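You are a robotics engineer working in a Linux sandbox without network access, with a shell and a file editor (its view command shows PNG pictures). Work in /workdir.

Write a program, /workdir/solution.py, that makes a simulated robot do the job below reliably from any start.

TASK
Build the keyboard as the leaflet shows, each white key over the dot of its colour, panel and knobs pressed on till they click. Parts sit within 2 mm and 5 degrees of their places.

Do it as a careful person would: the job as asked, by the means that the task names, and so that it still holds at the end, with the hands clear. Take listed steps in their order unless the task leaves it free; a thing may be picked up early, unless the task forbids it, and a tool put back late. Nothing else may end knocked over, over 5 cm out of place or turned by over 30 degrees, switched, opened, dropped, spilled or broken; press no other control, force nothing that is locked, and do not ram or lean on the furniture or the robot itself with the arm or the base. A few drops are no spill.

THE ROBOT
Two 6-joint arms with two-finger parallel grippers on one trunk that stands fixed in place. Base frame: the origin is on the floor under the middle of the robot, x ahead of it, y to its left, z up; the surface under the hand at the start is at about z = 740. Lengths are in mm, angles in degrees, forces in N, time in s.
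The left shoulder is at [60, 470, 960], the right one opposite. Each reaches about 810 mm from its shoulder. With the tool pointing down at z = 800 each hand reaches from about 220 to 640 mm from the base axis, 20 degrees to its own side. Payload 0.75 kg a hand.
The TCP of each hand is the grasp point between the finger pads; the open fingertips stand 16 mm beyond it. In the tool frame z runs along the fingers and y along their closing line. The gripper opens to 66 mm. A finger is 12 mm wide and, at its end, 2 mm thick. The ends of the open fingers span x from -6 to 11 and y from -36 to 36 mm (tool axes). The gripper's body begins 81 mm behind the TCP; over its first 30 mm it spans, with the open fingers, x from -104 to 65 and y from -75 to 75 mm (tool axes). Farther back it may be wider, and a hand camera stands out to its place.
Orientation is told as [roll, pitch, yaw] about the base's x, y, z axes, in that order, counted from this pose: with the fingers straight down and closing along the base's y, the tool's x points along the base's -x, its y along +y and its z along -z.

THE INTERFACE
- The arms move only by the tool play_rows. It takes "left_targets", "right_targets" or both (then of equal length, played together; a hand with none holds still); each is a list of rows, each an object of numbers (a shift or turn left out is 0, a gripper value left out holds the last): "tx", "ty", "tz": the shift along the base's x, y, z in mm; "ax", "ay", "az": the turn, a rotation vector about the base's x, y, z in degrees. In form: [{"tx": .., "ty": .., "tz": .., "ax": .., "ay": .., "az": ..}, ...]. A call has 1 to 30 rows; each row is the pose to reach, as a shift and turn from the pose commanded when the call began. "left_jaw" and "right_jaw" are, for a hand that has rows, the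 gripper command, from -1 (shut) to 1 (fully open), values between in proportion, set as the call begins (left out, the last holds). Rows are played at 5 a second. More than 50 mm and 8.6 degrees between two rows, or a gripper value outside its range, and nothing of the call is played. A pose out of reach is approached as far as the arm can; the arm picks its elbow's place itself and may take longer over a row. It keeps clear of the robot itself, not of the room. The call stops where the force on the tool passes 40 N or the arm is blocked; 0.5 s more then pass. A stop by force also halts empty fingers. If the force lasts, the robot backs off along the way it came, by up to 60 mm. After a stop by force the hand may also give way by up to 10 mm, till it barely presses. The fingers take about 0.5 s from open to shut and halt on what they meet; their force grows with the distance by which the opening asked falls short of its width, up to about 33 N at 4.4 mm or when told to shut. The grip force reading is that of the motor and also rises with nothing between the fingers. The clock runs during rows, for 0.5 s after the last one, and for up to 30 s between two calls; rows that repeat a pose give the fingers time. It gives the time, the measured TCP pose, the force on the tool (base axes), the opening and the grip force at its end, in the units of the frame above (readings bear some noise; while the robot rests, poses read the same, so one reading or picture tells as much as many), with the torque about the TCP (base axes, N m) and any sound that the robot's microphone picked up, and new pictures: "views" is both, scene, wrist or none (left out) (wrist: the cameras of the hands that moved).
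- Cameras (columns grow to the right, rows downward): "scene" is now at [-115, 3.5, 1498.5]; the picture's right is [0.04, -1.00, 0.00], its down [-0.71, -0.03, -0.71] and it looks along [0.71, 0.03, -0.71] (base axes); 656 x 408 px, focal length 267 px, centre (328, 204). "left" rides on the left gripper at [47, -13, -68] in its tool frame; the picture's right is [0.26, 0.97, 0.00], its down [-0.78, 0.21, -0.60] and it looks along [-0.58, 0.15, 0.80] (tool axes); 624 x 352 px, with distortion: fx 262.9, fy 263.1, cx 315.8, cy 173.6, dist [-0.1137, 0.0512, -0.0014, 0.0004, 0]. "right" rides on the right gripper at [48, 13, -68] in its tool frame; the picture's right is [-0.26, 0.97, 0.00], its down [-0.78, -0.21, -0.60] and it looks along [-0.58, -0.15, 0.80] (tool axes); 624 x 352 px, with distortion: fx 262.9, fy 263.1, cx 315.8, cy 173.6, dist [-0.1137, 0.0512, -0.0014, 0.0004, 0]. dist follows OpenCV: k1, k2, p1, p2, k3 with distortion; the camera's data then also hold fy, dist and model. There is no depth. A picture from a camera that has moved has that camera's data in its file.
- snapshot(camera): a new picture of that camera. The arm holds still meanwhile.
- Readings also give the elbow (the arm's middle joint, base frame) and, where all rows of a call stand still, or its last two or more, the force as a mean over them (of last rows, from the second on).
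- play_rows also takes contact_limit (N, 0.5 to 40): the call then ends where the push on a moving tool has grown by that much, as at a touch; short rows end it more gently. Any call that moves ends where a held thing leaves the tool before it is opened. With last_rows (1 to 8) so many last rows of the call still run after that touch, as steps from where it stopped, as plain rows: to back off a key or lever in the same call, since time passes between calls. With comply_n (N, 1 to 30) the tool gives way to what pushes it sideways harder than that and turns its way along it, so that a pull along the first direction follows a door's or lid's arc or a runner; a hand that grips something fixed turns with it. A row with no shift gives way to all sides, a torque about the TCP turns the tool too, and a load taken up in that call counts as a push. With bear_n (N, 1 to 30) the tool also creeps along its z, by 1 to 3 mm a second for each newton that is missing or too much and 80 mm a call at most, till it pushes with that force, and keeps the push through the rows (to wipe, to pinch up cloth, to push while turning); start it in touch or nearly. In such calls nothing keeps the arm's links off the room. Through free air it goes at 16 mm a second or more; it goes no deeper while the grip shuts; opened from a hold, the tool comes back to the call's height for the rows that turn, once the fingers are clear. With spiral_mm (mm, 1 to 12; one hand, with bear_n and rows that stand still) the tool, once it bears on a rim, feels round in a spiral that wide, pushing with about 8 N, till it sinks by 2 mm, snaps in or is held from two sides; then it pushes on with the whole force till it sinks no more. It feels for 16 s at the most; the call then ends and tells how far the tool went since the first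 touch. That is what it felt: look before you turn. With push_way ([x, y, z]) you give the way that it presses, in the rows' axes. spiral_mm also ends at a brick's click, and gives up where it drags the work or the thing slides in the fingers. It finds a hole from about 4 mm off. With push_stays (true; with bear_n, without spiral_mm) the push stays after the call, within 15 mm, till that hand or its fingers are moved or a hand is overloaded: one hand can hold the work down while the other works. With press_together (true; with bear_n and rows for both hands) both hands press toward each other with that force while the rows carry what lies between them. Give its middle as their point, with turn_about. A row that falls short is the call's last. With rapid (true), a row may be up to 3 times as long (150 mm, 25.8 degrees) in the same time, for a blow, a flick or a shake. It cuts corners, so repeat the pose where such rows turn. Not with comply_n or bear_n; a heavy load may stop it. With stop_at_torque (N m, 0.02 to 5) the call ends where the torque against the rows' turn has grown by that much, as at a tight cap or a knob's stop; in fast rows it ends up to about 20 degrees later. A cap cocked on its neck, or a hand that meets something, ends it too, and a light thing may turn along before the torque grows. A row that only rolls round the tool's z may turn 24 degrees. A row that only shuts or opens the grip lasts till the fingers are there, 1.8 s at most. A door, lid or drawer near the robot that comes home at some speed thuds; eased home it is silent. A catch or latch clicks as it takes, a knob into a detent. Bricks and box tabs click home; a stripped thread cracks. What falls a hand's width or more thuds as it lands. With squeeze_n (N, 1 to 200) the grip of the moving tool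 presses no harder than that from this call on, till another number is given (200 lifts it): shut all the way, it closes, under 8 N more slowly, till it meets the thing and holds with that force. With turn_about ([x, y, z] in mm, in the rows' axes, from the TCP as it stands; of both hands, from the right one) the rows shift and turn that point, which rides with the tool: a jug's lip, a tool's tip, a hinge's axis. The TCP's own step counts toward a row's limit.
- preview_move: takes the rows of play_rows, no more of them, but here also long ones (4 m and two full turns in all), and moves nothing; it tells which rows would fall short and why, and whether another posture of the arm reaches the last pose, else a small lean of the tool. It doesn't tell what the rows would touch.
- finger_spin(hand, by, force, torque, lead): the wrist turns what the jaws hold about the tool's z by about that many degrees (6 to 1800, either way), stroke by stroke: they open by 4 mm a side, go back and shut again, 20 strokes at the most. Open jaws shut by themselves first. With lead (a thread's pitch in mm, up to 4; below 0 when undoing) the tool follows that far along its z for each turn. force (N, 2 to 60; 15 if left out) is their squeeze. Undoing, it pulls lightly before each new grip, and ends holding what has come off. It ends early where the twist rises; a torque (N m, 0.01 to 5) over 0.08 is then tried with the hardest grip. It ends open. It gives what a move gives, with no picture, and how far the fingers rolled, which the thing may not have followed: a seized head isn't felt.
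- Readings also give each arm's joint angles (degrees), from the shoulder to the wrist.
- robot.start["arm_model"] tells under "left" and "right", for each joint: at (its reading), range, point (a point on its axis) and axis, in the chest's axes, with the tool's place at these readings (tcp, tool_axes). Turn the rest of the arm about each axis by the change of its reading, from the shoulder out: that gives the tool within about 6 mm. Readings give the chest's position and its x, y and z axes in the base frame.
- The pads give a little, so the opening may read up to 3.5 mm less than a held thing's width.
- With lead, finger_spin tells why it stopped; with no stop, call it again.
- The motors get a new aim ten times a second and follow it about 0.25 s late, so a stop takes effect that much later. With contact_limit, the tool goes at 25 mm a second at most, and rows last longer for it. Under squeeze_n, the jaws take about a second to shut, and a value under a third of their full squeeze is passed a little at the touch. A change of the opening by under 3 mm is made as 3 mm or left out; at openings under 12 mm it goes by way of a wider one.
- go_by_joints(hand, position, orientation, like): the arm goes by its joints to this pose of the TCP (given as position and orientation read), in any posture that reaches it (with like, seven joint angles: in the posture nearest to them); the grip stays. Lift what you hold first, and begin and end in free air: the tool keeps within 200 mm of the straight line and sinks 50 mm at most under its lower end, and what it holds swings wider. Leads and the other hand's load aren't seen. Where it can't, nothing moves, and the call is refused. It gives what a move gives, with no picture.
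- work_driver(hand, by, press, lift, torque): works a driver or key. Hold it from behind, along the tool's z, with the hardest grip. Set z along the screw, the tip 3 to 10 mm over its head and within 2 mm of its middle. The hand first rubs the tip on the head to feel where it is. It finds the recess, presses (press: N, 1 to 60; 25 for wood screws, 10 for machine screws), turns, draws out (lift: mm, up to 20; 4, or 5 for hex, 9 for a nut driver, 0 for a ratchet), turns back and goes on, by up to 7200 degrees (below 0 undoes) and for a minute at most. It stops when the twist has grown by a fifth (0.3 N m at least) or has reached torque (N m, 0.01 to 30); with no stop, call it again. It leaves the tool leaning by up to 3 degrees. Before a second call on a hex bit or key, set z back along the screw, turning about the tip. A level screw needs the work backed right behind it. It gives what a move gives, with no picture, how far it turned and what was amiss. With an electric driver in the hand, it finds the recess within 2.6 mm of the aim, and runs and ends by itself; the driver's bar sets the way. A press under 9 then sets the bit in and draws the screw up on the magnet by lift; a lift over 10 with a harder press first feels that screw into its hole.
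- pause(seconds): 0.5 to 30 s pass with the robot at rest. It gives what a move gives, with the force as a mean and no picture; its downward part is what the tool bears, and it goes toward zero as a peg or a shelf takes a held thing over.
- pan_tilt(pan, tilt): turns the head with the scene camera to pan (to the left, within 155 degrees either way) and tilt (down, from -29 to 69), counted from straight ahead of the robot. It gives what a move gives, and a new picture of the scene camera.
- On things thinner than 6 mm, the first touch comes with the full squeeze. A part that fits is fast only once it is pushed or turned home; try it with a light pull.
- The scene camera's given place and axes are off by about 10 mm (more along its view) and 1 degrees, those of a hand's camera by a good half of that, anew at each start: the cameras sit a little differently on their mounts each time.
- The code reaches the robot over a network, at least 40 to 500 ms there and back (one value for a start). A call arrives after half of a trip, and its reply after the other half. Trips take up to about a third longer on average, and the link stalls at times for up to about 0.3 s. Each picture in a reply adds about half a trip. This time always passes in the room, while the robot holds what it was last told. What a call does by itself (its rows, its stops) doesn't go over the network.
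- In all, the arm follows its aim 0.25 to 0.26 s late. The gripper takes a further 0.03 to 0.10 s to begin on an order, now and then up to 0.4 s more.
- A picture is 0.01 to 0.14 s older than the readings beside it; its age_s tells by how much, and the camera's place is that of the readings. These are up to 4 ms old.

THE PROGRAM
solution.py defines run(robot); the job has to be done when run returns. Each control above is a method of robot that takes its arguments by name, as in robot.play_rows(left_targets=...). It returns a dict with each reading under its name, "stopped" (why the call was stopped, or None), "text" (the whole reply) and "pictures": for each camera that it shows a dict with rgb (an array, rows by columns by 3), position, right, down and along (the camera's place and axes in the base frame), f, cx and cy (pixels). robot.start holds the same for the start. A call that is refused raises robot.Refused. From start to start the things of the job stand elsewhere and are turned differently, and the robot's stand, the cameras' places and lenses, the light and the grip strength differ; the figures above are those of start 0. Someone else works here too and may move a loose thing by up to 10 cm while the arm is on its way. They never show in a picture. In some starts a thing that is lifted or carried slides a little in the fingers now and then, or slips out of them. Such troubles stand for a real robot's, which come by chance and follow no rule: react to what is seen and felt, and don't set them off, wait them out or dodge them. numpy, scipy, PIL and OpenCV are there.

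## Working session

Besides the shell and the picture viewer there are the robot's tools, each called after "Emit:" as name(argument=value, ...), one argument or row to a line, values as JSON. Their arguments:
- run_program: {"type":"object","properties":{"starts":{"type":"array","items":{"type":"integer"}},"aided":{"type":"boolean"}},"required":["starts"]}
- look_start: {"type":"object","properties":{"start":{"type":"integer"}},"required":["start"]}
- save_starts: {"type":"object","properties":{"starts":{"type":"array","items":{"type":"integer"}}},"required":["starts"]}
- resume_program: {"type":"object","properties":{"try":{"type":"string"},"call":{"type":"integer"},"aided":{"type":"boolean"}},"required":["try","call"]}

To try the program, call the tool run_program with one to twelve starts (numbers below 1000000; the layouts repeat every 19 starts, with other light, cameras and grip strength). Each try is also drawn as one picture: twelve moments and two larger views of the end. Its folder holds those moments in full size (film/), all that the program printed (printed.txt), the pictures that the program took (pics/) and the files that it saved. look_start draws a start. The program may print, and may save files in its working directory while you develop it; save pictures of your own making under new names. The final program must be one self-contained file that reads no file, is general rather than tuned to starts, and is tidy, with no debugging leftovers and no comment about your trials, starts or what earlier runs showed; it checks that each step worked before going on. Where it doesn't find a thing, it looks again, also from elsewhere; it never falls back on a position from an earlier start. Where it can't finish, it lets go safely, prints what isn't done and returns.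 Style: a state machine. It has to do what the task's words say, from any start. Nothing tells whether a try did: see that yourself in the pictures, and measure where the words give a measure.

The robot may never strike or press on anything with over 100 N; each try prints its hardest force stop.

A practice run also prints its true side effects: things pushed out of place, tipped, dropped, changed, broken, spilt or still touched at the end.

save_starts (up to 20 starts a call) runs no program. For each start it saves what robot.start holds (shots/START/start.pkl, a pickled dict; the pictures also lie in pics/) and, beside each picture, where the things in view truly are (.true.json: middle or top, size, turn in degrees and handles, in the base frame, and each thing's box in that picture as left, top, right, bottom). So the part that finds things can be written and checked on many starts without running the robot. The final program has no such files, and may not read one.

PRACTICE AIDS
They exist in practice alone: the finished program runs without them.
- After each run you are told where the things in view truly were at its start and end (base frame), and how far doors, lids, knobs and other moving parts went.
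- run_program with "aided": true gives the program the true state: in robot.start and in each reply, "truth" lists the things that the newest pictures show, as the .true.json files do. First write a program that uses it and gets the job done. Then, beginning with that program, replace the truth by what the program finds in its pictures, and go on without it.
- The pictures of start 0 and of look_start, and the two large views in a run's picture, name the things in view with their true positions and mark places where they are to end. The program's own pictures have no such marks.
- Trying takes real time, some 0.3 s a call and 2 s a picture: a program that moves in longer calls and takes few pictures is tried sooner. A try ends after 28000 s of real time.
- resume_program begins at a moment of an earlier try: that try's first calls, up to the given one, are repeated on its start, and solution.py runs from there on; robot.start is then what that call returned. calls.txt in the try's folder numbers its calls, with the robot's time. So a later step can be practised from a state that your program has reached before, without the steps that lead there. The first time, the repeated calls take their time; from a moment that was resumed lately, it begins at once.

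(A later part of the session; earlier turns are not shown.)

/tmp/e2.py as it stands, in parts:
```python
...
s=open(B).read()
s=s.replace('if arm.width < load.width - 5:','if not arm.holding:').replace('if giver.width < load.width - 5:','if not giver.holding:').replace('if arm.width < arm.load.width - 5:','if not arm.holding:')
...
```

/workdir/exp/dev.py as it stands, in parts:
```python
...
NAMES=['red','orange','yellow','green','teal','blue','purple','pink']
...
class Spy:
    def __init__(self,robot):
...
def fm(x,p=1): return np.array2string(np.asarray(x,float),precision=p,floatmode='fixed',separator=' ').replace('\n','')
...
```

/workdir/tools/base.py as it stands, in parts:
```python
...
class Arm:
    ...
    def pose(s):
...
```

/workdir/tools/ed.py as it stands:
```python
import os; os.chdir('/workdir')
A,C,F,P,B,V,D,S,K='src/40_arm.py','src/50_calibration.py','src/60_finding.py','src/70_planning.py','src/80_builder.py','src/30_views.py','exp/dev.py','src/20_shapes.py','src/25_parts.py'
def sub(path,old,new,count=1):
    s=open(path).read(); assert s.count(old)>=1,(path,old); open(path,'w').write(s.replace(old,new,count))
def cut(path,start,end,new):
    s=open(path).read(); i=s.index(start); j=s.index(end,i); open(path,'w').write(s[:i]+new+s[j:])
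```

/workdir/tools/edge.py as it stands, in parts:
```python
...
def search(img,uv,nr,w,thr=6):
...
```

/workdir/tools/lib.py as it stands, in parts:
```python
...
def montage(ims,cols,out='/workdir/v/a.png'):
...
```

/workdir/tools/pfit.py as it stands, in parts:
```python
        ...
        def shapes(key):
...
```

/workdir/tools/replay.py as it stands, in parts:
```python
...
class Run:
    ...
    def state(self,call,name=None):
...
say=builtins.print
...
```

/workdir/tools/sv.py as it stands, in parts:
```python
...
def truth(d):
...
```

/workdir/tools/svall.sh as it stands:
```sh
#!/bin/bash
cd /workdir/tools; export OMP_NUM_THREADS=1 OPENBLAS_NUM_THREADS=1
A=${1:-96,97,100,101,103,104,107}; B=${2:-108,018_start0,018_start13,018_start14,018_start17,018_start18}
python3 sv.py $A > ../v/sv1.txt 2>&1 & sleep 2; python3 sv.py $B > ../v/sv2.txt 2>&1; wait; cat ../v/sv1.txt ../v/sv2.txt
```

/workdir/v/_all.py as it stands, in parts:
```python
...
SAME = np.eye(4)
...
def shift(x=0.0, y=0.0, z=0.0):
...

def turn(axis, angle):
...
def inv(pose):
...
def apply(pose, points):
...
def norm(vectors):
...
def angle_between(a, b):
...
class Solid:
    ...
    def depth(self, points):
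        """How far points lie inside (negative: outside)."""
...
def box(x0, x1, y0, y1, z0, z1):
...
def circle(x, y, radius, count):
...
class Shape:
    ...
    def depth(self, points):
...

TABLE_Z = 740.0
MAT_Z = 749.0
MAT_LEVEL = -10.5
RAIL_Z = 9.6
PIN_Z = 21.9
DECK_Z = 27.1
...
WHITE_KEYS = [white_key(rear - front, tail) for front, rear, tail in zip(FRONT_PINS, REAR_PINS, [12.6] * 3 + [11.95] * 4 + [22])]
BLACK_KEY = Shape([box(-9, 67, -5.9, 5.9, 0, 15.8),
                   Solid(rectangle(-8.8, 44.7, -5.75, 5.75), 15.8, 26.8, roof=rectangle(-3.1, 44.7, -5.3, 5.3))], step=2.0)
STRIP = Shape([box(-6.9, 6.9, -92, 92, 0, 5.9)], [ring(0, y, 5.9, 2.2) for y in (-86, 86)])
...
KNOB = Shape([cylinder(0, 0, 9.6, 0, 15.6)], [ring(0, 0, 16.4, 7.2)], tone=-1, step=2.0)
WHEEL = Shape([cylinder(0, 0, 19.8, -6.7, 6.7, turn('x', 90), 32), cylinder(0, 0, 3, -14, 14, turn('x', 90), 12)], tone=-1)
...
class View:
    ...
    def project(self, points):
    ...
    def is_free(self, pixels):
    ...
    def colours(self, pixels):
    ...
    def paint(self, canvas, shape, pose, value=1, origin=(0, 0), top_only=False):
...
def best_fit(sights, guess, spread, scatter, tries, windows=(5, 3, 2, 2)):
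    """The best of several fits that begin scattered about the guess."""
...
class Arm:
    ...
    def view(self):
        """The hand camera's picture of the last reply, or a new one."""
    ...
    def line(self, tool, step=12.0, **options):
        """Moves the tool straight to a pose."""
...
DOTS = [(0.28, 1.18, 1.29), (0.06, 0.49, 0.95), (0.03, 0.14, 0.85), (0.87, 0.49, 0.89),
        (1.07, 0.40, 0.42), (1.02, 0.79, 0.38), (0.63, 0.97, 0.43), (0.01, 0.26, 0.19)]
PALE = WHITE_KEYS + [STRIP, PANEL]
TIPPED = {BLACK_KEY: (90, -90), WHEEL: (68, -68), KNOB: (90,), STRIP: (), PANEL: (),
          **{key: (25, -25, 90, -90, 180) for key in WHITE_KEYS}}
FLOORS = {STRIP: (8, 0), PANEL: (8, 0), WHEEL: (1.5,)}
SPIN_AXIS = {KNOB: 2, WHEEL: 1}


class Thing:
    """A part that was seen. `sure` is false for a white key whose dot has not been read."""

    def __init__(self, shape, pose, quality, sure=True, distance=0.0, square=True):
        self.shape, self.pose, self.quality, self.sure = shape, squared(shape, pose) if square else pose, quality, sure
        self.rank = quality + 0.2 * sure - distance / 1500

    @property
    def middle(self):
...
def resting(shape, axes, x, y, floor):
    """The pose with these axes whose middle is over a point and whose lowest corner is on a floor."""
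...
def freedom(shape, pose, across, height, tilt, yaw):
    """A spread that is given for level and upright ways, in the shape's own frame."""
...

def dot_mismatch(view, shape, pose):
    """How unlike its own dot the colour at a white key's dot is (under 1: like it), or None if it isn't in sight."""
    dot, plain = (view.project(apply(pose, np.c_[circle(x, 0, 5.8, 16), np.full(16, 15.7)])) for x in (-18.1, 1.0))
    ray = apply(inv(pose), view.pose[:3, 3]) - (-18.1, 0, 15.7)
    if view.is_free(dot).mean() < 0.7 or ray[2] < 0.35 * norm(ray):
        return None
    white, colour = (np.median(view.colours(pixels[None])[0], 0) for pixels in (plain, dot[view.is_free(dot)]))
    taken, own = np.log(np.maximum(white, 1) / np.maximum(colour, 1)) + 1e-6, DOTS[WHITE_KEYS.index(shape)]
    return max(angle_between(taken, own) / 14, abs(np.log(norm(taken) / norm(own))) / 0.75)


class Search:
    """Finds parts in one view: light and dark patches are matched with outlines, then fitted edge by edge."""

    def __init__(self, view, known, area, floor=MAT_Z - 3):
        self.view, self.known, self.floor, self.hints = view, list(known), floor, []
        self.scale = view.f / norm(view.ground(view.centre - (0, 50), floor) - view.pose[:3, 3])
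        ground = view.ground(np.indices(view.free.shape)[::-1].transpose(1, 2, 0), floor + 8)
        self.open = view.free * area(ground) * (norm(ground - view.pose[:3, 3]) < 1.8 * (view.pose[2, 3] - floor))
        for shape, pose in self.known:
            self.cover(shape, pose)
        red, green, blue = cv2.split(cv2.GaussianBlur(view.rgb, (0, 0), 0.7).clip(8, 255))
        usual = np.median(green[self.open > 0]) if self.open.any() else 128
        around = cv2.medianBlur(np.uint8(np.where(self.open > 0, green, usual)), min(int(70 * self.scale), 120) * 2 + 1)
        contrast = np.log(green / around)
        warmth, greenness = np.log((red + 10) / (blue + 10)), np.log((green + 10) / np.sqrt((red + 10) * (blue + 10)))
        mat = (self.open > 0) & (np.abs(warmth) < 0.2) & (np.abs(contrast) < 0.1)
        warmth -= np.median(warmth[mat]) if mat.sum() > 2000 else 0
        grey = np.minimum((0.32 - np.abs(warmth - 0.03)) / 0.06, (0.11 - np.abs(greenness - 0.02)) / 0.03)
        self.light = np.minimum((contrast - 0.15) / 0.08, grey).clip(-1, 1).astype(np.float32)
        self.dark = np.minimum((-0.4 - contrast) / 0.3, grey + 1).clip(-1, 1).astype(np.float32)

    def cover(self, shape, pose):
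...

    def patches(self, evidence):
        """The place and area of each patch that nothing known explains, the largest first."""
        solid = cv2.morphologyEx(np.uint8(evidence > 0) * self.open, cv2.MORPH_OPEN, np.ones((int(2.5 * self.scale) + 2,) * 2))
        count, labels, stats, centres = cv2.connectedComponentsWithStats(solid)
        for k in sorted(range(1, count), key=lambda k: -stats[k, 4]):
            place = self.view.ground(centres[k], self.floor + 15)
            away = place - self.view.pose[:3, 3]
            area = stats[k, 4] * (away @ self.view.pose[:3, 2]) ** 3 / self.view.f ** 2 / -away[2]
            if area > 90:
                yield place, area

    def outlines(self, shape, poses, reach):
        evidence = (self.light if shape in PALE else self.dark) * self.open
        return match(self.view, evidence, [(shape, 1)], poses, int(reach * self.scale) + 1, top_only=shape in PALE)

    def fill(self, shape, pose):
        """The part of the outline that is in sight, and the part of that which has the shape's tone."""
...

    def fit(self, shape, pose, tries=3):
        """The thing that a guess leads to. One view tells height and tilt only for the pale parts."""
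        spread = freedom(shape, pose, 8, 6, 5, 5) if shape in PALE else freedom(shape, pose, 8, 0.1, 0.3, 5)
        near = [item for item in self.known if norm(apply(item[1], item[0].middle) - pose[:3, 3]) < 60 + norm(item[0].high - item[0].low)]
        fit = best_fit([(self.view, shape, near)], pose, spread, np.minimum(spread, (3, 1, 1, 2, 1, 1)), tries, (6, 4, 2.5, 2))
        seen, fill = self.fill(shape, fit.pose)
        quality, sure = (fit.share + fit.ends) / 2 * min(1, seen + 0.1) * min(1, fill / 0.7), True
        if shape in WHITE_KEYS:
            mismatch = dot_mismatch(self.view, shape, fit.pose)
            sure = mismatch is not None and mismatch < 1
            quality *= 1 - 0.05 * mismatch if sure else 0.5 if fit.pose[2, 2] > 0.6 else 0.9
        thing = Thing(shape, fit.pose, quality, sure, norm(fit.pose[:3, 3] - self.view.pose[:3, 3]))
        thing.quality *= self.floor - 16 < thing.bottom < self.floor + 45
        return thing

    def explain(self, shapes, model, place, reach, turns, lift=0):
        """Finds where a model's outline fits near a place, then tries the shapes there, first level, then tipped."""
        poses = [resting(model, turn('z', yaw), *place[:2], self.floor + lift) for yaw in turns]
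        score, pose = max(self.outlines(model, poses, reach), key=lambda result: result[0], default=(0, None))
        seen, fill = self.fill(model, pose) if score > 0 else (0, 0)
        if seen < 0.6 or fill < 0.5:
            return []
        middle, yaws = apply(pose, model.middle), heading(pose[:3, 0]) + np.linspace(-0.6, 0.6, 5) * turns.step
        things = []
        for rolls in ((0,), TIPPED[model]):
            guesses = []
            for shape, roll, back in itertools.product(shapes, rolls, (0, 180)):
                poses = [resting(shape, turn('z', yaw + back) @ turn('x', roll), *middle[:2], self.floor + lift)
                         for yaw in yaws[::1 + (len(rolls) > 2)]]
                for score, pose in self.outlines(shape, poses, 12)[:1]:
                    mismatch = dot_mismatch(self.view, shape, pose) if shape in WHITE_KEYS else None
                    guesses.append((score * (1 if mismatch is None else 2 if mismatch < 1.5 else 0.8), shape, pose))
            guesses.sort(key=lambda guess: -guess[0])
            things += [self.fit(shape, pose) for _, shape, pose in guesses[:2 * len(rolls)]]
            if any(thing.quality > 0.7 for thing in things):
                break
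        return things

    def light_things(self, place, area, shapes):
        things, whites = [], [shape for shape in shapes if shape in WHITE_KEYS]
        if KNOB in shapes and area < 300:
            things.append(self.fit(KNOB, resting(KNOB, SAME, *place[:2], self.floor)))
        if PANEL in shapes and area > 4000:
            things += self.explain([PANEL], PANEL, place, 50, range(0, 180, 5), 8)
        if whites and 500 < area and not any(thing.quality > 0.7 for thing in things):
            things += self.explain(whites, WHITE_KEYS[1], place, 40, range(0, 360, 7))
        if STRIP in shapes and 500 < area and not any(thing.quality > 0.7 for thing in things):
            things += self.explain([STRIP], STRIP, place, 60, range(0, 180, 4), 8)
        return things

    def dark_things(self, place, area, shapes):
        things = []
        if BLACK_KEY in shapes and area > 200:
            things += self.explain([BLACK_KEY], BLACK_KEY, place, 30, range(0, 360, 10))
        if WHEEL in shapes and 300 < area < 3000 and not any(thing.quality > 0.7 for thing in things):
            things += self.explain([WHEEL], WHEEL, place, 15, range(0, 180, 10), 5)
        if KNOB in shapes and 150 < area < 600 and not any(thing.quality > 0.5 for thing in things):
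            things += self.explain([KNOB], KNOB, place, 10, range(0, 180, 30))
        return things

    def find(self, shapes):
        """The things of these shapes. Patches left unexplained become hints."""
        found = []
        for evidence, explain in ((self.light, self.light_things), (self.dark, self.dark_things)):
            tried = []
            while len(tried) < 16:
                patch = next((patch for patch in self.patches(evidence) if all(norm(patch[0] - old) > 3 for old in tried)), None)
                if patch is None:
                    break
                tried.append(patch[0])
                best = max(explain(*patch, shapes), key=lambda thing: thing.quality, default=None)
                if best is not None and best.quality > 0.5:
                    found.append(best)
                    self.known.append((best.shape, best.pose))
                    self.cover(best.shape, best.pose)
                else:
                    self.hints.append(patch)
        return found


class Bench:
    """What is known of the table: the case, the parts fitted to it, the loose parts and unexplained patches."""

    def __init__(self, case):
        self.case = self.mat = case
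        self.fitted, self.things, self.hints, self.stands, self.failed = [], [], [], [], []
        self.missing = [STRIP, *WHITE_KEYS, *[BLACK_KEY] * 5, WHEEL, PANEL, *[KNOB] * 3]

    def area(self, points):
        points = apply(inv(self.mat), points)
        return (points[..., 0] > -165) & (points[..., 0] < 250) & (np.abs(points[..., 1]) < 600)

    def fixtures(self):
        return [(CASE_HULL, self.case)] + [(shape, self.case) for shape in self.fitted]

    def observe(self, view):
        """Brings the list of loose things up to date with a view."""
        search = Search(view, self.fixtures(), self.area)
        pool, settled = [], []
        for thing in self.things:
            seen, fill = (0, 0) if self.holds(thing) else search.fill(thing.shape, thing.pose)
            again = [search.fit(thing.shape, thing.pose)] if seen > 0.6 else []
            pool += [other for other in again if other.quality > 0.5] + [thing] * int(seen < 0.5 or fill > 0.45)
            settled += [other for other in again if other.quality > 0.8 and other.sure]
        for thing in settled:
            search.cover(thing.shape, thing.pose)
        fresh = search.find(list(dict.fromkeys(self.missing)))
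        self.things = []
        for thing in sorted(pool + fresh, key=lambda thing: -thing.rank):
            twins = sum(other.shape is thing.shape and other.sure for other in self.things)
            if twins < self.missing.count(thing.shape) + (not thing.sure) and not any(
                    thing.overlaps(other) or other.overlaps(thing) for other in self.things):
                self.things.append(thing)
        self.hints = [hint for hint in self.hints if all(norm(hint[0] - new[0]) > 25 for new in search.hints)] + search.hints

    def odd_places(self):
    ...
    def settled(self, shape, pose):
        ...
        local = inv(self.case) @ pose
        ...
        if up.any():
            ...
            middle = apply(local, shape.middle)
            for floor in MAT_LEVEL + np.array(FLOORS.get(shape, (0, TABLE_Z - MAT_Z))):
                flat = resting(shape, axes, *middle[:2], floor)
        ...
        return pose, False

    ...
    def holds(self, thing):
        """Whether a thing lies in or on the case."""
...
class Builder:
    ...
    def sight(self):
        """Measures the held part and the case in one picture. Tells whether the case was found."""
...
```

View /workdir/v/a.png

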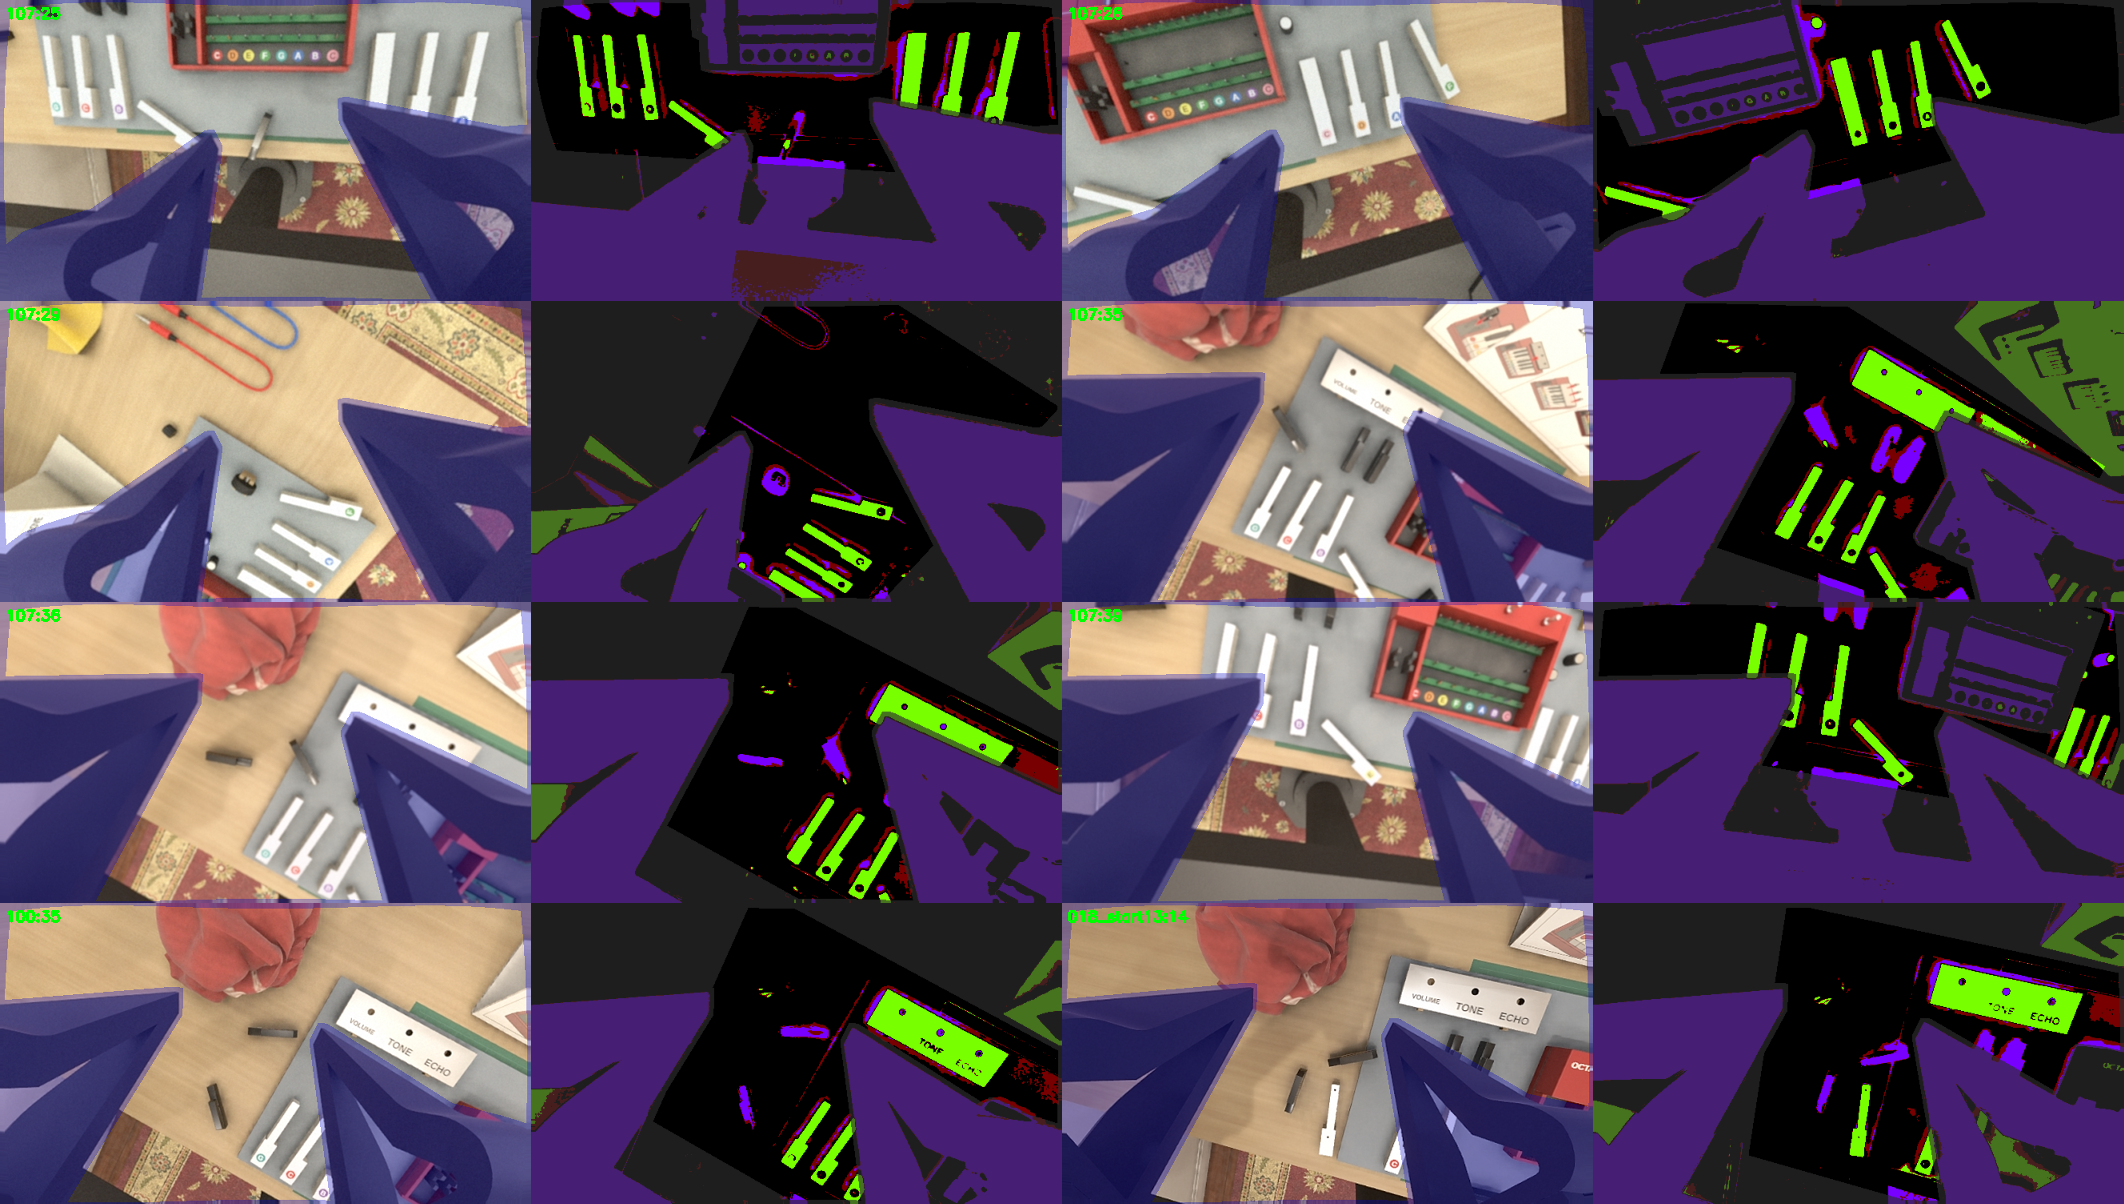

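```bash
cd /workdir/tools; cat > dots.py <<'E'
from sv import *
rows=[]
for d in '96,97,100,101,103,104,107,108,018_start0,018_start13,018_start14,018_start17,018_start18'.split(','):
    d=glob.glob('/workdir/runs/'+(d if '_' in d else '*_start'+d))[-1]
    R=Run(d); n0=[s[1] for s in R.states if s[0]=='survey'][0]; n1=[s[1] for s in R.states if s[0]=='next_step'][0]
    case=R.state(n0,'survey')[0].bench.case; T=truth(d)
    for n in [v[0] for v in R.views if n0<v[0]<=n1]:
        v=R.view(n)
        for name,c,yaw in T:
            k=next((i for i,x in enumerate(NAMES) if x in name),None)
            if k is None or abs(c[2]+2.6)>7: continue
            sh=WHITE_KEYS[k]; P=case@shift(*c)@turn('z',yaw+90)@shift(*-sh.middle)
            if v.is_free(v.project(apply(P,sh.samples[:,:3]))).mean()<.9: continue
            f=best_fit([(v,sh,())],P,(5,5,4,3,3,3),(2,2,1,1,1,1),3,(6,4,2.5,2))
            if f.share<.7: continue
            dot, plain = (v.project(apply(f.pose, np.c_[circle(x, 0, 5.8, 16), np.full(16, 15.7)])) for x in (-18.1, 1.0))
            if v.is_free(dot).mean()<.7: continue
            white, colour = (np.median(v.colours(px[None])[0], 0) for px in (plain, dot[v.is_free(dot)]))
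            rows.append((d[14:],n,k,white,colour,norm(P[:3,3]-v.pose[:3,3]),dot_mismatch(v,sh,f.pose)))
pickle.dump(rows,open('../v/dots.pkl','wb'))
for k in range(8):
    r=[x for x in rows if x[2]==k and x[6] is not None]; m=np.array([x[6] for x in r]); say(NAMES[k],len(r),np.percentile(m,[50,90,97,100]))
    for x in sorted(r,key=lambda x:-x[6])[:3]: say('    ',x[0],x[1],fm(x[3],0),fm(x[4],0),'%.0f %.2f'%x[5:],fm(np.log(x[3]/x[4]),2),DOTS[k])
E
python3 dots.py
```

```text
red 41 [0.42 1.14 1.34 1.4 ]
     019_start107 36 [255. 248. 249.] [239. 165. 157.] 400 1.40 [0.06 0.41 0.46] (0.28, 1.18, 1.29)
     019_start107 25 [248. 251. 249.] [230. 166. 155.] 472 1.36 [0.07 0.42 0.48] (0.28, 1.18, 1.29)
     019_start100 24 [246. 240. 233.] [219. 150. 142.] 472 1.25 [0.12 0.47 0.50] (0.28, 1.18, 1.29)
orange 58 [0.37 0.66 0.91 1.02]
     019_start107 29 [255. 255. 255.] [245. 208. 162.] 438 1.02 [0.04 0.20 0.45] (0.06, 0.49, 0.95)
     018_start13 7 [255. 254. 255.] [247. 208. 161.] 436 1.01 [0.03 0.20 0.46] (0.06, 0.49, 0.95)
     019_start103 31 [254. 254. 254.] [239. 195. 156.] 388 0.87 [0.06 0.26 0.49] (0.06, 0.49, 0.95)
yellow 35 [0.42 1.06 1.46 1.54]
     019_start107 38 [255. 255. 255.] [255. 251. 194.] 408 1.54 [-0.00  0.01  0.27] (0.03, 0.14, 0.85)
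     019_start107 39 [255. 254. 254.] [254. 247. 191.] 348 1.46 [0.00 0.03 0.29] (0.03, 0.14, 0.85)
     018_start0 16 [223. 229. 229.] [223. 226. 162.] 490 1.21 [0.00 0.01 0.35] (0.03, 0.14, 0.85)
green 50 [0.29 0.7  0.94 1.25]
     018_start18 7 [255. 255. 255.] [180. 230. 175.] 392 1.25 [0.35 0.10 0.38] (0.87, 0.49, 0.89)
     018_start18 9 [255. 254. 255.] [167. 208. 161.] 424 0.95 [0.42 0.20 0.46] (0.87, 0.49, 0.89)
     018_start18 8 [255. 255. 254.] [166. 204. 160.] 385 0.93 [0.43 0.22 0.46] (0.87, 0.49, 0.89)
teal 35 [0.93 1.17 1.3  1.31]
     019_start107 36 [255. 249. 249.] [177. 211. 200.] 387 1.31 [0.36 0.17 0.22] (1.07, 0.4, 0.42)
     019_start104 25 [254. 255. 255.] [172. 216. 212.] 504 1.30 [0.39 0.16 0.18] (1.07, 0.4, 0.42)
     019_start107 35 [255. 255. 255.] [165. 193. 182.] 377 1.21 [0.43 0.28 0.34] (1.07, 0.4, 0.42)
blue 46 [0.41 0.84 1.15 1.26]
     018_start13 7 [255. 255. 255.] [179. 183. 208.] 409 1.26 [0.35 0.33 0.20] (1.02, 0.79, 0.38)
     019_start107 29 [253. 254. 253.] [164. 184. 220.] 411 1.17 [0.43 0.32 0.14] (1.02, 0.79, 0.38)
     018_start18 7 [255. 255. 255.] [159. 185. 226.] 405 1.12 [0.47 0.32 0.12] (1.02, 0.79, 0.38)
purple 59 [0.55 0.98 1.16 1.37]
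     019_start107 36 [253. 247. 247.] [204. 176. 204.] 421 1.37 [0.21 0.34 0.19] (0.63, 0.97, 0.43)
     019_start107 38 [255. 255. 255.] [210. 178. 213.] 351 1.36 [0.19 0.36 0.18] (0.63, 0.97, 0.43)
     019_start107 25 [247. 251. 248.] [188. 167. 197.] 432 1.09 [0.27 0.41 0.23] (0.63, 0.97, 0.43)
pink 30 [ 0.64  7.06 11.12 11.31]
     019_start108 25 [255. 254. 254.] [255. 255. 255.] 412 11.31 [-0.00 -0.00 -0.00] (0.01, 0.26, 0.19)
     018_start13 5 [251. 233. 210.] [253. 237. 214.] 354 11.10 [-0.01 -0.01 -0.02] (0.01, 0.26, 0.19)
     018_start13 6 [255. 253. 237.] [255. 254. 243.] 341 9.79 [-0.00 -0.00 -0.02] (0.01, 0.26, 0.19)
```

```bash
cd /workdir/tools; cp -r ../src ../v/src_019; python3 - <<'E'
from ed import *
sub(K,'''TABLE_Z = 740.0
MAT_Z = 749.0
MAT_LEVEL = -10.5
''','''MAT_Z = 749.0
MAT_LEVEL, TABLE_LEVEL = -10.5, -19.5
MAT = box(-113, 222, -348, 393, TABLE_LEVEL, MAT_LEVEL)
''')
sub(F,"TIPPED = {BLACK_KEY: (90, -90), WHEEL: (68, -68), KNOB: (90,), STRIP","TIPPED = {BLACK_KEY: (90, -90), WHEEL: (68, -68), KNOB: (90, 180), STRIP")
sub(F,'''SPIN_AXIS = {KNOB: 2, WHEEL: 1}
''','''SPIN_AXIS = {KNOB: 2, WHEEL: 1}
# The share of its edges that a part usually shows; black on black, many don't.
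CLARITY = {BLACK_KEY: 0.85, WHEEL: 0.72}
CLOSE = 240.0
''')
sub(F,'''        self.rank = quality + 0.2 * sure - distance / 1500
''','''        self.distance, self.rank = distance, quality + 0.2 * sure - distance / 1000
''')
cut(F,'def dot_mismatch','class Search','''def mark_mismatch(view, shape, pose):
    """How unlike its own a white key's dot or a knob's end looks (under 1: like it), or None if that isn't in sight."""
    def colour(x, radius, z):
        pixels = view.project(apply(pose, np.c_[circle(x, 0, radius, 16), np.full(16, z)]))
        free = view.is_free(pixels)
        return np.maximum(np.median(view.colours(pixels[None, free])[0], 0), 1) if free.mean() > 0.7 else None

    ray = apply(inv(pose), view.pose[:3, 3]) - shape.middle
    facing = ray[2] / norm(ray)
    if shape in WHITE_KEYS and facing > 0.35:
        white, dot = colour(1.0, 5.8, 15.7), colour(-18.1, 5.8, 15.7)
        if white is not None and dot is not None:
            taken, own = np.log(white / dot) + 1e-6, DOTS[WHITE_KEYS.index(shape)]
            return max(angle_between(taken, own) / 14, abs(np.log(norm(taken) / norm(own))) / 1.25)
    end = colour(0, 4.5, 16.0 * (facing > 0)) if shape is KNOB and abs(facing) > 0.3 else None
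    if end is None:
        return None
    body = view.paint(np.zeros_like(view.free), shape, pose)
    around = cv2.dilate(body, np.ones((15, 15))) > body
    middling = max(0.42 * np.median(view.rgb[around, 1]), 1.7 * np.percentile(view.rgb[body > 0, 1], 20))
    return (middling / end[1]) ** np.sign(facing)


''')
cut(F,'    def __init__(self, view, known, area, floor','        red, green, blue = cv2.split(cv2.GaussianBlur','''    def __init__(self, view, bench):
        self.view, self.bench, self.known, self.hints = view, bench, bench.fixtures(), []
        self.scale = view.f / norm(view.ground(view.centre - (0, 50), MAT_Z) - view.pose[:3, 3])
        ground = view.ground(np.indices(view.free.shape)[::-1].transpose(1, 2, 0), MAT_Z + 3)
        area = np.uint8(bench.area(ground))
        self.rim = area > cv2.erode(area, np.ones((5, 5)))
        self.open = view.free * area * (norm(ground - view.pose[:3, 3]) < 1.8 * (view.pose[2, 3] - MAT_Z))
        for shape, pose in self.known:
            self.cover(shape, pose)
''')
sub(F,'''        self.dark = np.minimum((-0.4 - contrast) / 0.3, grey + 1).clip(-1, 1).astype(np.float32)
''','''        brown = np.minimum((0.6 - np.abs(warmth - 0.25)) / 0.1, (0.18 - np.abs(greenness - 0.04)) / 0.04)
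        self.dark = np.minimum((-0.42 - contrast) / 0.3, brown).clip(-1, 1).astype(np.float32)
''')
cut(F,'    def patches(self','    def outlines','''    def patches(self, evidence):
        """Each patch that nothing known explains, the largest first: its place, its area and whether it runs off the table."""
        solid = cv2.morphologyEx(np.uint8(evidence > 0) * self.open, cv2.MORPH_OPEN, np.ones((int(2.5 * self.scale) + 2,) * 2))
        count, labels, stats, centres = cv2.connectedComponentsWithStats(solid)
        for k in sorted(range(1, count), key=lambda k: -stats[k, 4]):
            place = self.view.ground(centres[k], MAT_Z + 10)
            away = place - self.view.pose[:3, 3]
            area = stats[k, 4] * (away @ self.view.pose[:3, 2]) ** 3 / self.view.f ** 2 / -away[2]
            if area > 90:
                yield place, area, k in labels[self.rim]

    def lying(self, shape, axes, place, lift=0):
        pose = resting(shape, axes, *place[:2], 0)
        return shift(z=self.bench.floor(apply(pose, shape.corners)).mean() + lift) @ pose

''')
cut(F,'    def fit(self, shape, pose, tries=3)','    def explain','''    def fit(self, shape, pose, tries=3):
        """The thing that a guess leads to. One view tells height and tilt only for pale parts, or from close by."""
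        distance = norm(apply(pose, shape.middle) - self.view.pose[:3, 3])
        spread = freedom(shape, pose, 8, *((6, 5) if shape in PALE else (1.5, 2) if distance < CLOSE else (0.1, 0.3)), 5)
        near = [item for item in self.known if norm(apply(item[1], item[0].middle) - pose[:3, 3]) < 60 + norm(item[0].high - item[0].low)]
        fit = best_fit([(self.view, shape, near)], pose, spread, np.minimum(spread, (3, 1, 1, 2, 1, 1)), tries, (6, 4, 2.5, 2))
        seen, fill = self.fill(shape, fit.pose)
        quality = min((fit.share + fit.ends) / 2 / CLARITY.get(shape, 1), 1) * min(1, seen + 0.1) * min(1, fill / (0.7 if shape in PALE else 0.55))
        mismatch, sure = mark_mismatch(self.view, shape, fit.pose), True
        if shape in WHITE_KEYS:
            sure = mismatch is not None and mismatch < 1
            quality *= 1 - 0.05 * mismatch if sure else 0.5 if fit.pose[2, 2] > 0.6 else 0.9
        if shape is KNOB:
            quality *= (0.85 if mismatch is None else 0.6 if mismatch > 1 else 1) * (1 - self.spill(shape, fit.pose))
        thing = Thing(shape, fit.pose, quality, sure, distance)
        thing.quality *= -12 < thing.bottom - self.bench.floor(thing.middle) < 45
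        return thing

    def spill(self, shape, pose):
        """The part of an outline's surroundings that is as black as the shape itself."""
        stamp = self.view.paint(np.zeros_like(self.open), shape, pose)
        inner, outer = (cv2.dilate(stamp, np.ones((2 * int(gap * self.scale) + 3,) * 2)) for gap in (2, 7))
        return (self.dark * self.open > 0.9)[outer > inner].sum() / ((outer > inner).sum() + 1) * 2

''')
sub(F,"poses = [resting(model, turn('z', yaw), *place[:2], self.floor + lift) for yaw in turns]","poses = [self.lying(model, turn('z', yaw), place, lift) for yaw in turns]")
sub(F,'''                poses = [resting(shape, turn('z', yaw + back) @ turn('x', roll), *middle[:2], self.floor + lift)
                         for yaw in yaws[::1 + (len(rolls) > 2)]]
''','''                poses = [self.lying(shape, turn('z', yaw + back) @ turn('x', roll), middle, lift) for yaw in yaws[::1 + (len(rolls) > 2)]]
''')
sub(F,"mismatch = dot_mismatch(self.view, shape, pose) if shape in WHITE_KEYS else None","mismatch = mark_mismatch(self.view, shape, pose)")
sub(F,"if seen < 0.6 or fill < 0.5:","if seen < 0.6 or fill < (0.5 if model in PALE else 0.4):")
sub(F,"self.fit(KNOB, resting(KNOB, SAME, *place[:2], self.floor))","self.fit(KNOB, self.lying(KNOB, SAME, place))")
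cut(F,'    def dark_things','class Bench','''    def dark_things(self, place, area, shapes):
        things = []
        if BLACK_KEY in shapes and area > 150:
            things += self.explain([BLACK_KEY], BLACK_KEY, place, 35, range(0, 360, 10))
        if WHEEL in shapes and 300 < area < 3000 and not any(thing.quality > 0.8 for thing in things):
            things += self.explain([WHEEL], WHEEL, place, 15, range(0, 180, 10), 5)
        if KNOB in shapes and area < 700 and not any(thing.quality > 0.7 for thing in things):
            for roll, yaws in ((0, [0]), (180, [0]), (90, range(0, 360, 20))):
                poses = [self.lying(KNOB, turn('z', yaw) @ turn('x', roll), place) for yaw in yaws]
                things += [self.fit(KNOB, pose, 2) for score, pose in self.outlines(KNOB, poses, 10)[:8] if score > 0]
        return things

    def find(self, shapes):
        """The things of these shapes. Patches left unexplained become hints."""
        found = []
        for evidence, explain in ((self.light, self.light_things), (self.dark, self.dark_things)):
            tried = []
            while len(tried) < 16:
                patch = next((patch for patch in self.patches(evidence) if all(norm(patch[0] - old) > 3 for old in tried)), None)
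                if patch is None:
                    break
                place, area, runs_off = patch
                tried.append(place)
                best = max([] if runs_off and area > 4000 else explain(place, area, shapes), key=lambda thing: thing.quality, default=None)
                if best is not None and best.quality > 0.5:
                    found.append(best)
                    self.known.append((best.shape, best.pose))
                    self.cover(best.shape, best.pose)
                elif not runs_off:
                    self.hints.append((place, area))
        return found


''')
cut(F,'    def area(self','    def fixtures','''    def area(self, points):
        points = apply(inv(self.mat), points)
        return (points[..., 0] > -175) & (points[..., 0] < 300) & (np.abs(points[..., 1]) < 600)

    def floor(self, points):
        """The height of the mat or the table under points."""
        on_mat = MAT.depth(apply(inv(self.mat), points) * (1, 1, 0) + (0, 0, MAT_LEVEL - 1)) > 0
        return self.mat[2, 3] + np.where(on_mat, MAT_LEVEL, TABLE_LEVEL)

''')
cut(F,'        search = Search(view, self.fixtures(), self.area)','        fresh = search.find','''        search = Search(view, self)
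        pool, settled = [], []
        for thing in self.things:
            seen, fill = (0, 0) if self.holds(thing) else search.fill(thing.shape, thing.pose)
            again = [search.fit(thing.shape, thing.pose)] if seen > 0.6 else []
            if seen > 0.5 and fill < 0.45:
                fill = max(search.fill(thing.shape, pose)[1] for _, pose in search.outlines(thing.shape, [thing.pose], 7) + [(0, thing.pose)])
            if seen > 0.8 and again[0].distance < max(1.2 * thing.distance, CLOSE):
                thing.rank -= 0.2
            pool += [other for other in again if other.quality > 0.5] + [thing] * int(thing.rank > 0 and (seen < 0.6 or fill > 0.4))
            settled += [other for other in again if other.quality > 0.8 and other.sure]
        for thing in settled:
            search.cover(thing.shape, thing.pose)
''')
sub(F,'''        self.hints = [hint for hint in self.hints if all(norm(hint[0] - new[0]) > 25 for new in search.hints)] + search.hints
''','''        self.hints = [hint for hint in self.hints if norm(hint[0] - view.pose[:3, 3]) > 350 or not search.shows(hint[0])]
        self.hints = [hint for hint in self.hints if all(norm(hint[0] - new[0]) > 25 for new in search.hints)] + search.hints
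''')
sub(F,'''    def patches(self''','''    def shows(self, place):
        return self.view.is_free(self.view.project(place + np.c_[circle(0, 0, 15, 8), np.zeros(8)])).all()

    def patches(self''')
sub(F,"for floor in MAT_LEVEL + np.array(FLOORS.get(shape, (0, TABLE_Z - MAT_Z))):","for floor in MAT_LEVEL + np.array(FLOORS.get(shape, (0, TABLE_LEVEL - MAT_LEVEL))):")
sub(F,"KNOB: (90, 180), STRIP","STRIP")
E
grep -n "TABLE_Z\|dot_mismatch" ../src/*.py ../exp/dev.py; ./svall.sh
```

```text
019_start96 18 38s black 0.62; black 0.63 ![-232. 150. -8.] Y177; black 0.68 ![-231. 64. -8.] Y177; black 0.69; blue 0.97 ![ 6. -0. 1.]; knob(156,-300,-3)0.86; knob(54,-175,-3)0.83; knob(65,-251,-3)0.83; wheel 0.65; yellow 0.75 ![ 2. -2. -6.] | MISSING black[ 94. 231. 2.] teal[-41. 442. -6.] black[151. 392. 2.] | odd [157. 398.] [158. 22.] [-145. -249.] [ 72. 233.] [101. 311.]
019_start97 19 43s black 0.62 ![ 50. -96. -7.] T90 Y88; knob(158,-193,-2)0.97; knob(17,-296,-3)0.86; knob(53,-133,-2)0.85 | MISSING black[ -6. 425. -2.] | odd [ -42. -567.] [-81. 20.] [246. 316.] [158. 2.] [242. 193.]
019_start100 19 32s black 0.80 ![-147. 12. -0.] Y-41; knob(-47,-395,-11)0.89; knob(153,-252,-2)0.81; knob(51,-212,-2)0.71; strip 0.72 ![ 5. -7. -11.]; wheel 0.68 | MISSING black[-93. 48. 2.] | odd [252. -63.] [ 172. -146.] [-65. 56.] [194. -53.] [-105. -569.]
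019_start101 19 30s black 0.71; knob(-159,391,-11)0.56 T90; knob(160,-373,-10)0.88; knob(240,-311,-8)0.92 T90; strip 0.89 ![ 5. 0. -7.] | MISSING | odd [ 146. -566.] [157. -21.] [-142. 74.] [ 170. -145.] [-110. -571.]
019_start103 19 35s knob(109,-178,-2)0.88; knob(251,-315,-9)0.81 T90; knob(75,-142,-3)0.72; wheel 0.66 | MISSING | odd [124. 508.] [157. 14.] [117. 262.] [104. 162.] [183. -25.]
019_start104 19 32s black 0.69; knob(-125,-171,-7)0.73 T90; knob(180,-385,-11)0.88; knob(39,-128,-3)0.74; wheel 0.71 | MISSING | odd [192. 124.] [158. 10.] [119. 222.] [102. 517.] [ 30. 214.]
019_start107 18 34s black 0.58; black 0.68; black 0.73; black 0.75; knob(111,-166,-3)0.79; knob(255,-299,-11)0.83 T90; strip 0.71 ![ 5. -6. -10.]; wheel 0.69; yellow 0.74 | MISSING | odd [ 87. -113.] [268. 58.] [159. -36.] [ 170. -154.] [-109. -569.]
019_start108 19 36s black 0.61; knob(-10,-146,-3)0.86; knob(-18,-389,-12)0.79; knob(144,-339,-3)0.88; pink? 0.74 T90; teal? 0.86 T178 Y-180; wheel 0.74 | MISSING | odd [261. 71.] [ 78. -111.] [ -25. -568.] [ 22. -572.] [ -76. -573.]
018_start0 19 31s black 0.73; knob(-1,-252,-3)0.91; knob(-9,-317,-2)0.90; knob(139,-171,-3)0.97 | MISSING | odd [166. 70.] [-147. -44.] [ 48. -113.] [ 76. 157.] [-144. -129.]
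018_start13 18 39s black 0.70; knob(-162,389,-10)0.69 T90; knob(-9,-150,-3)0.86; knob(144,-339,-5)0.86; strip 0.71 ![ 7. -6. -12.]; teal? 0.85 T180 Y-180; wheel 0.71; yellow 0.72 | MISSING pink[ -49. -369. -8.] | odd [-84. 77.] [-70. -73.] [-148. -34.] [247. 33.] [ 171. -147.]
018_start14 18 35s black 0.55; black 0.65; knob(-124,-197,-6)0.69 T90; knob(-160,480,-11)0.63 T90; knob(-3,-265,-3)0.62; wheel 0.68; yellow 0.71 ![ 0. -2. -5.] | MISSING teal[155. 405. -8.] | odd [168. 405.] [158. 1.] [129. 508.] [123. 159.] [-147. -252.]
018_start17 18 34s black 0.74; black 0.93 T90 Y162; knob(139,-256,-2)0.90; knob(147,-344,-6)0.96; knob(52,-293,-3)0.89; wheel 0.72 | MISSING pink[ 235. -265. -8.] | odd [ 237. -267.] [158. 3.] [101. 528.] [ 24. 154.] [112. 159.]
018_start18 20 35s black 0.74; black 0.74 ![6. 0. 2.]; black 0.83 ![ 5. 0. -4.]; knob(-64,-384,-12)0.81; knob(126,-169,-2)0.89; knob(246,-248,-8)0.86 T90; purple? 0.66 ![-103. -95. -13.] T97 Y-94; strip 0.89 ![ 4. -0. -6.]; wheel 0.71; yellow? 0.75 ![ 61. -291. 15.] T77 Y-166 | MISSING yellow[-143. 151. -8.] | odd [ 278. -148.] [130. 510.] [-65. 85.] [-144. -136.] [ 99. 158.]
```

```bash
cd /workdir/tools; cat > mosaic.py <<'E'
from sv import *
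ims=[]
for d in sys.argv[1].split(','):
    d=glob.glob('/workdir/runs/'+(d if '_' in d else '*_start'+d))[-1]
    R=Run(d); n0=[s[1] for s in R.states if s[0]=='survey'][0]; n1=[s[1] for s in R.states if s[0]=='next_step'][0]
    case=R.state(n0,'survey')[0].bench.case
    X,Y=np.meshgrid(np.arange(450,-220,-1.5),np.arange(750,-750,-1.5),indexing='ij'); P=apply(case,np.stack([X,Y,X*0-17],-1))
    best=np.full(X.shape,1e9); im=np.zeros(X.shape+(3,),np.uint8)
    for n in [v[0] for v in R.views if n0<v[0]<=n1]:
        v=R.view(n); px=v.project(P); ok=v.is_free(px.reshape(-1,2)).reshape(X.shape)&(apply(inv(v.pose),P)[...,2]>50); dd=np.where(ok,norm(P-v.pose[:3,3]),1e10)
        m=dd<best; im[m]=v.colours(px).clip(0,255)[m][:,::-1]; best=np.minimum(best,dd)
    for x in range(-200,450,100): cv2.line(im,(0,int((450-x)/1.5)),(1000,int((450-x)/1.5)),(255,0,0)); cv2.putText(im,str(x),(2,int((450-x)/1.5)),0,.4,(0,255,0))
    for y in range(-600,700,200): cv2.line(im,(int((750-y)/1.5),0),(int((750-y)/1.5),1000),(255,0,0)); cv2.putText(im,str(y),(int((750-y)/1.5),12),0,.4,(0,255,0))
    ims.append(im)
montage(ims,1)
E
python3 mosaic.py 96,018_start14
```

```text
(no output)
```

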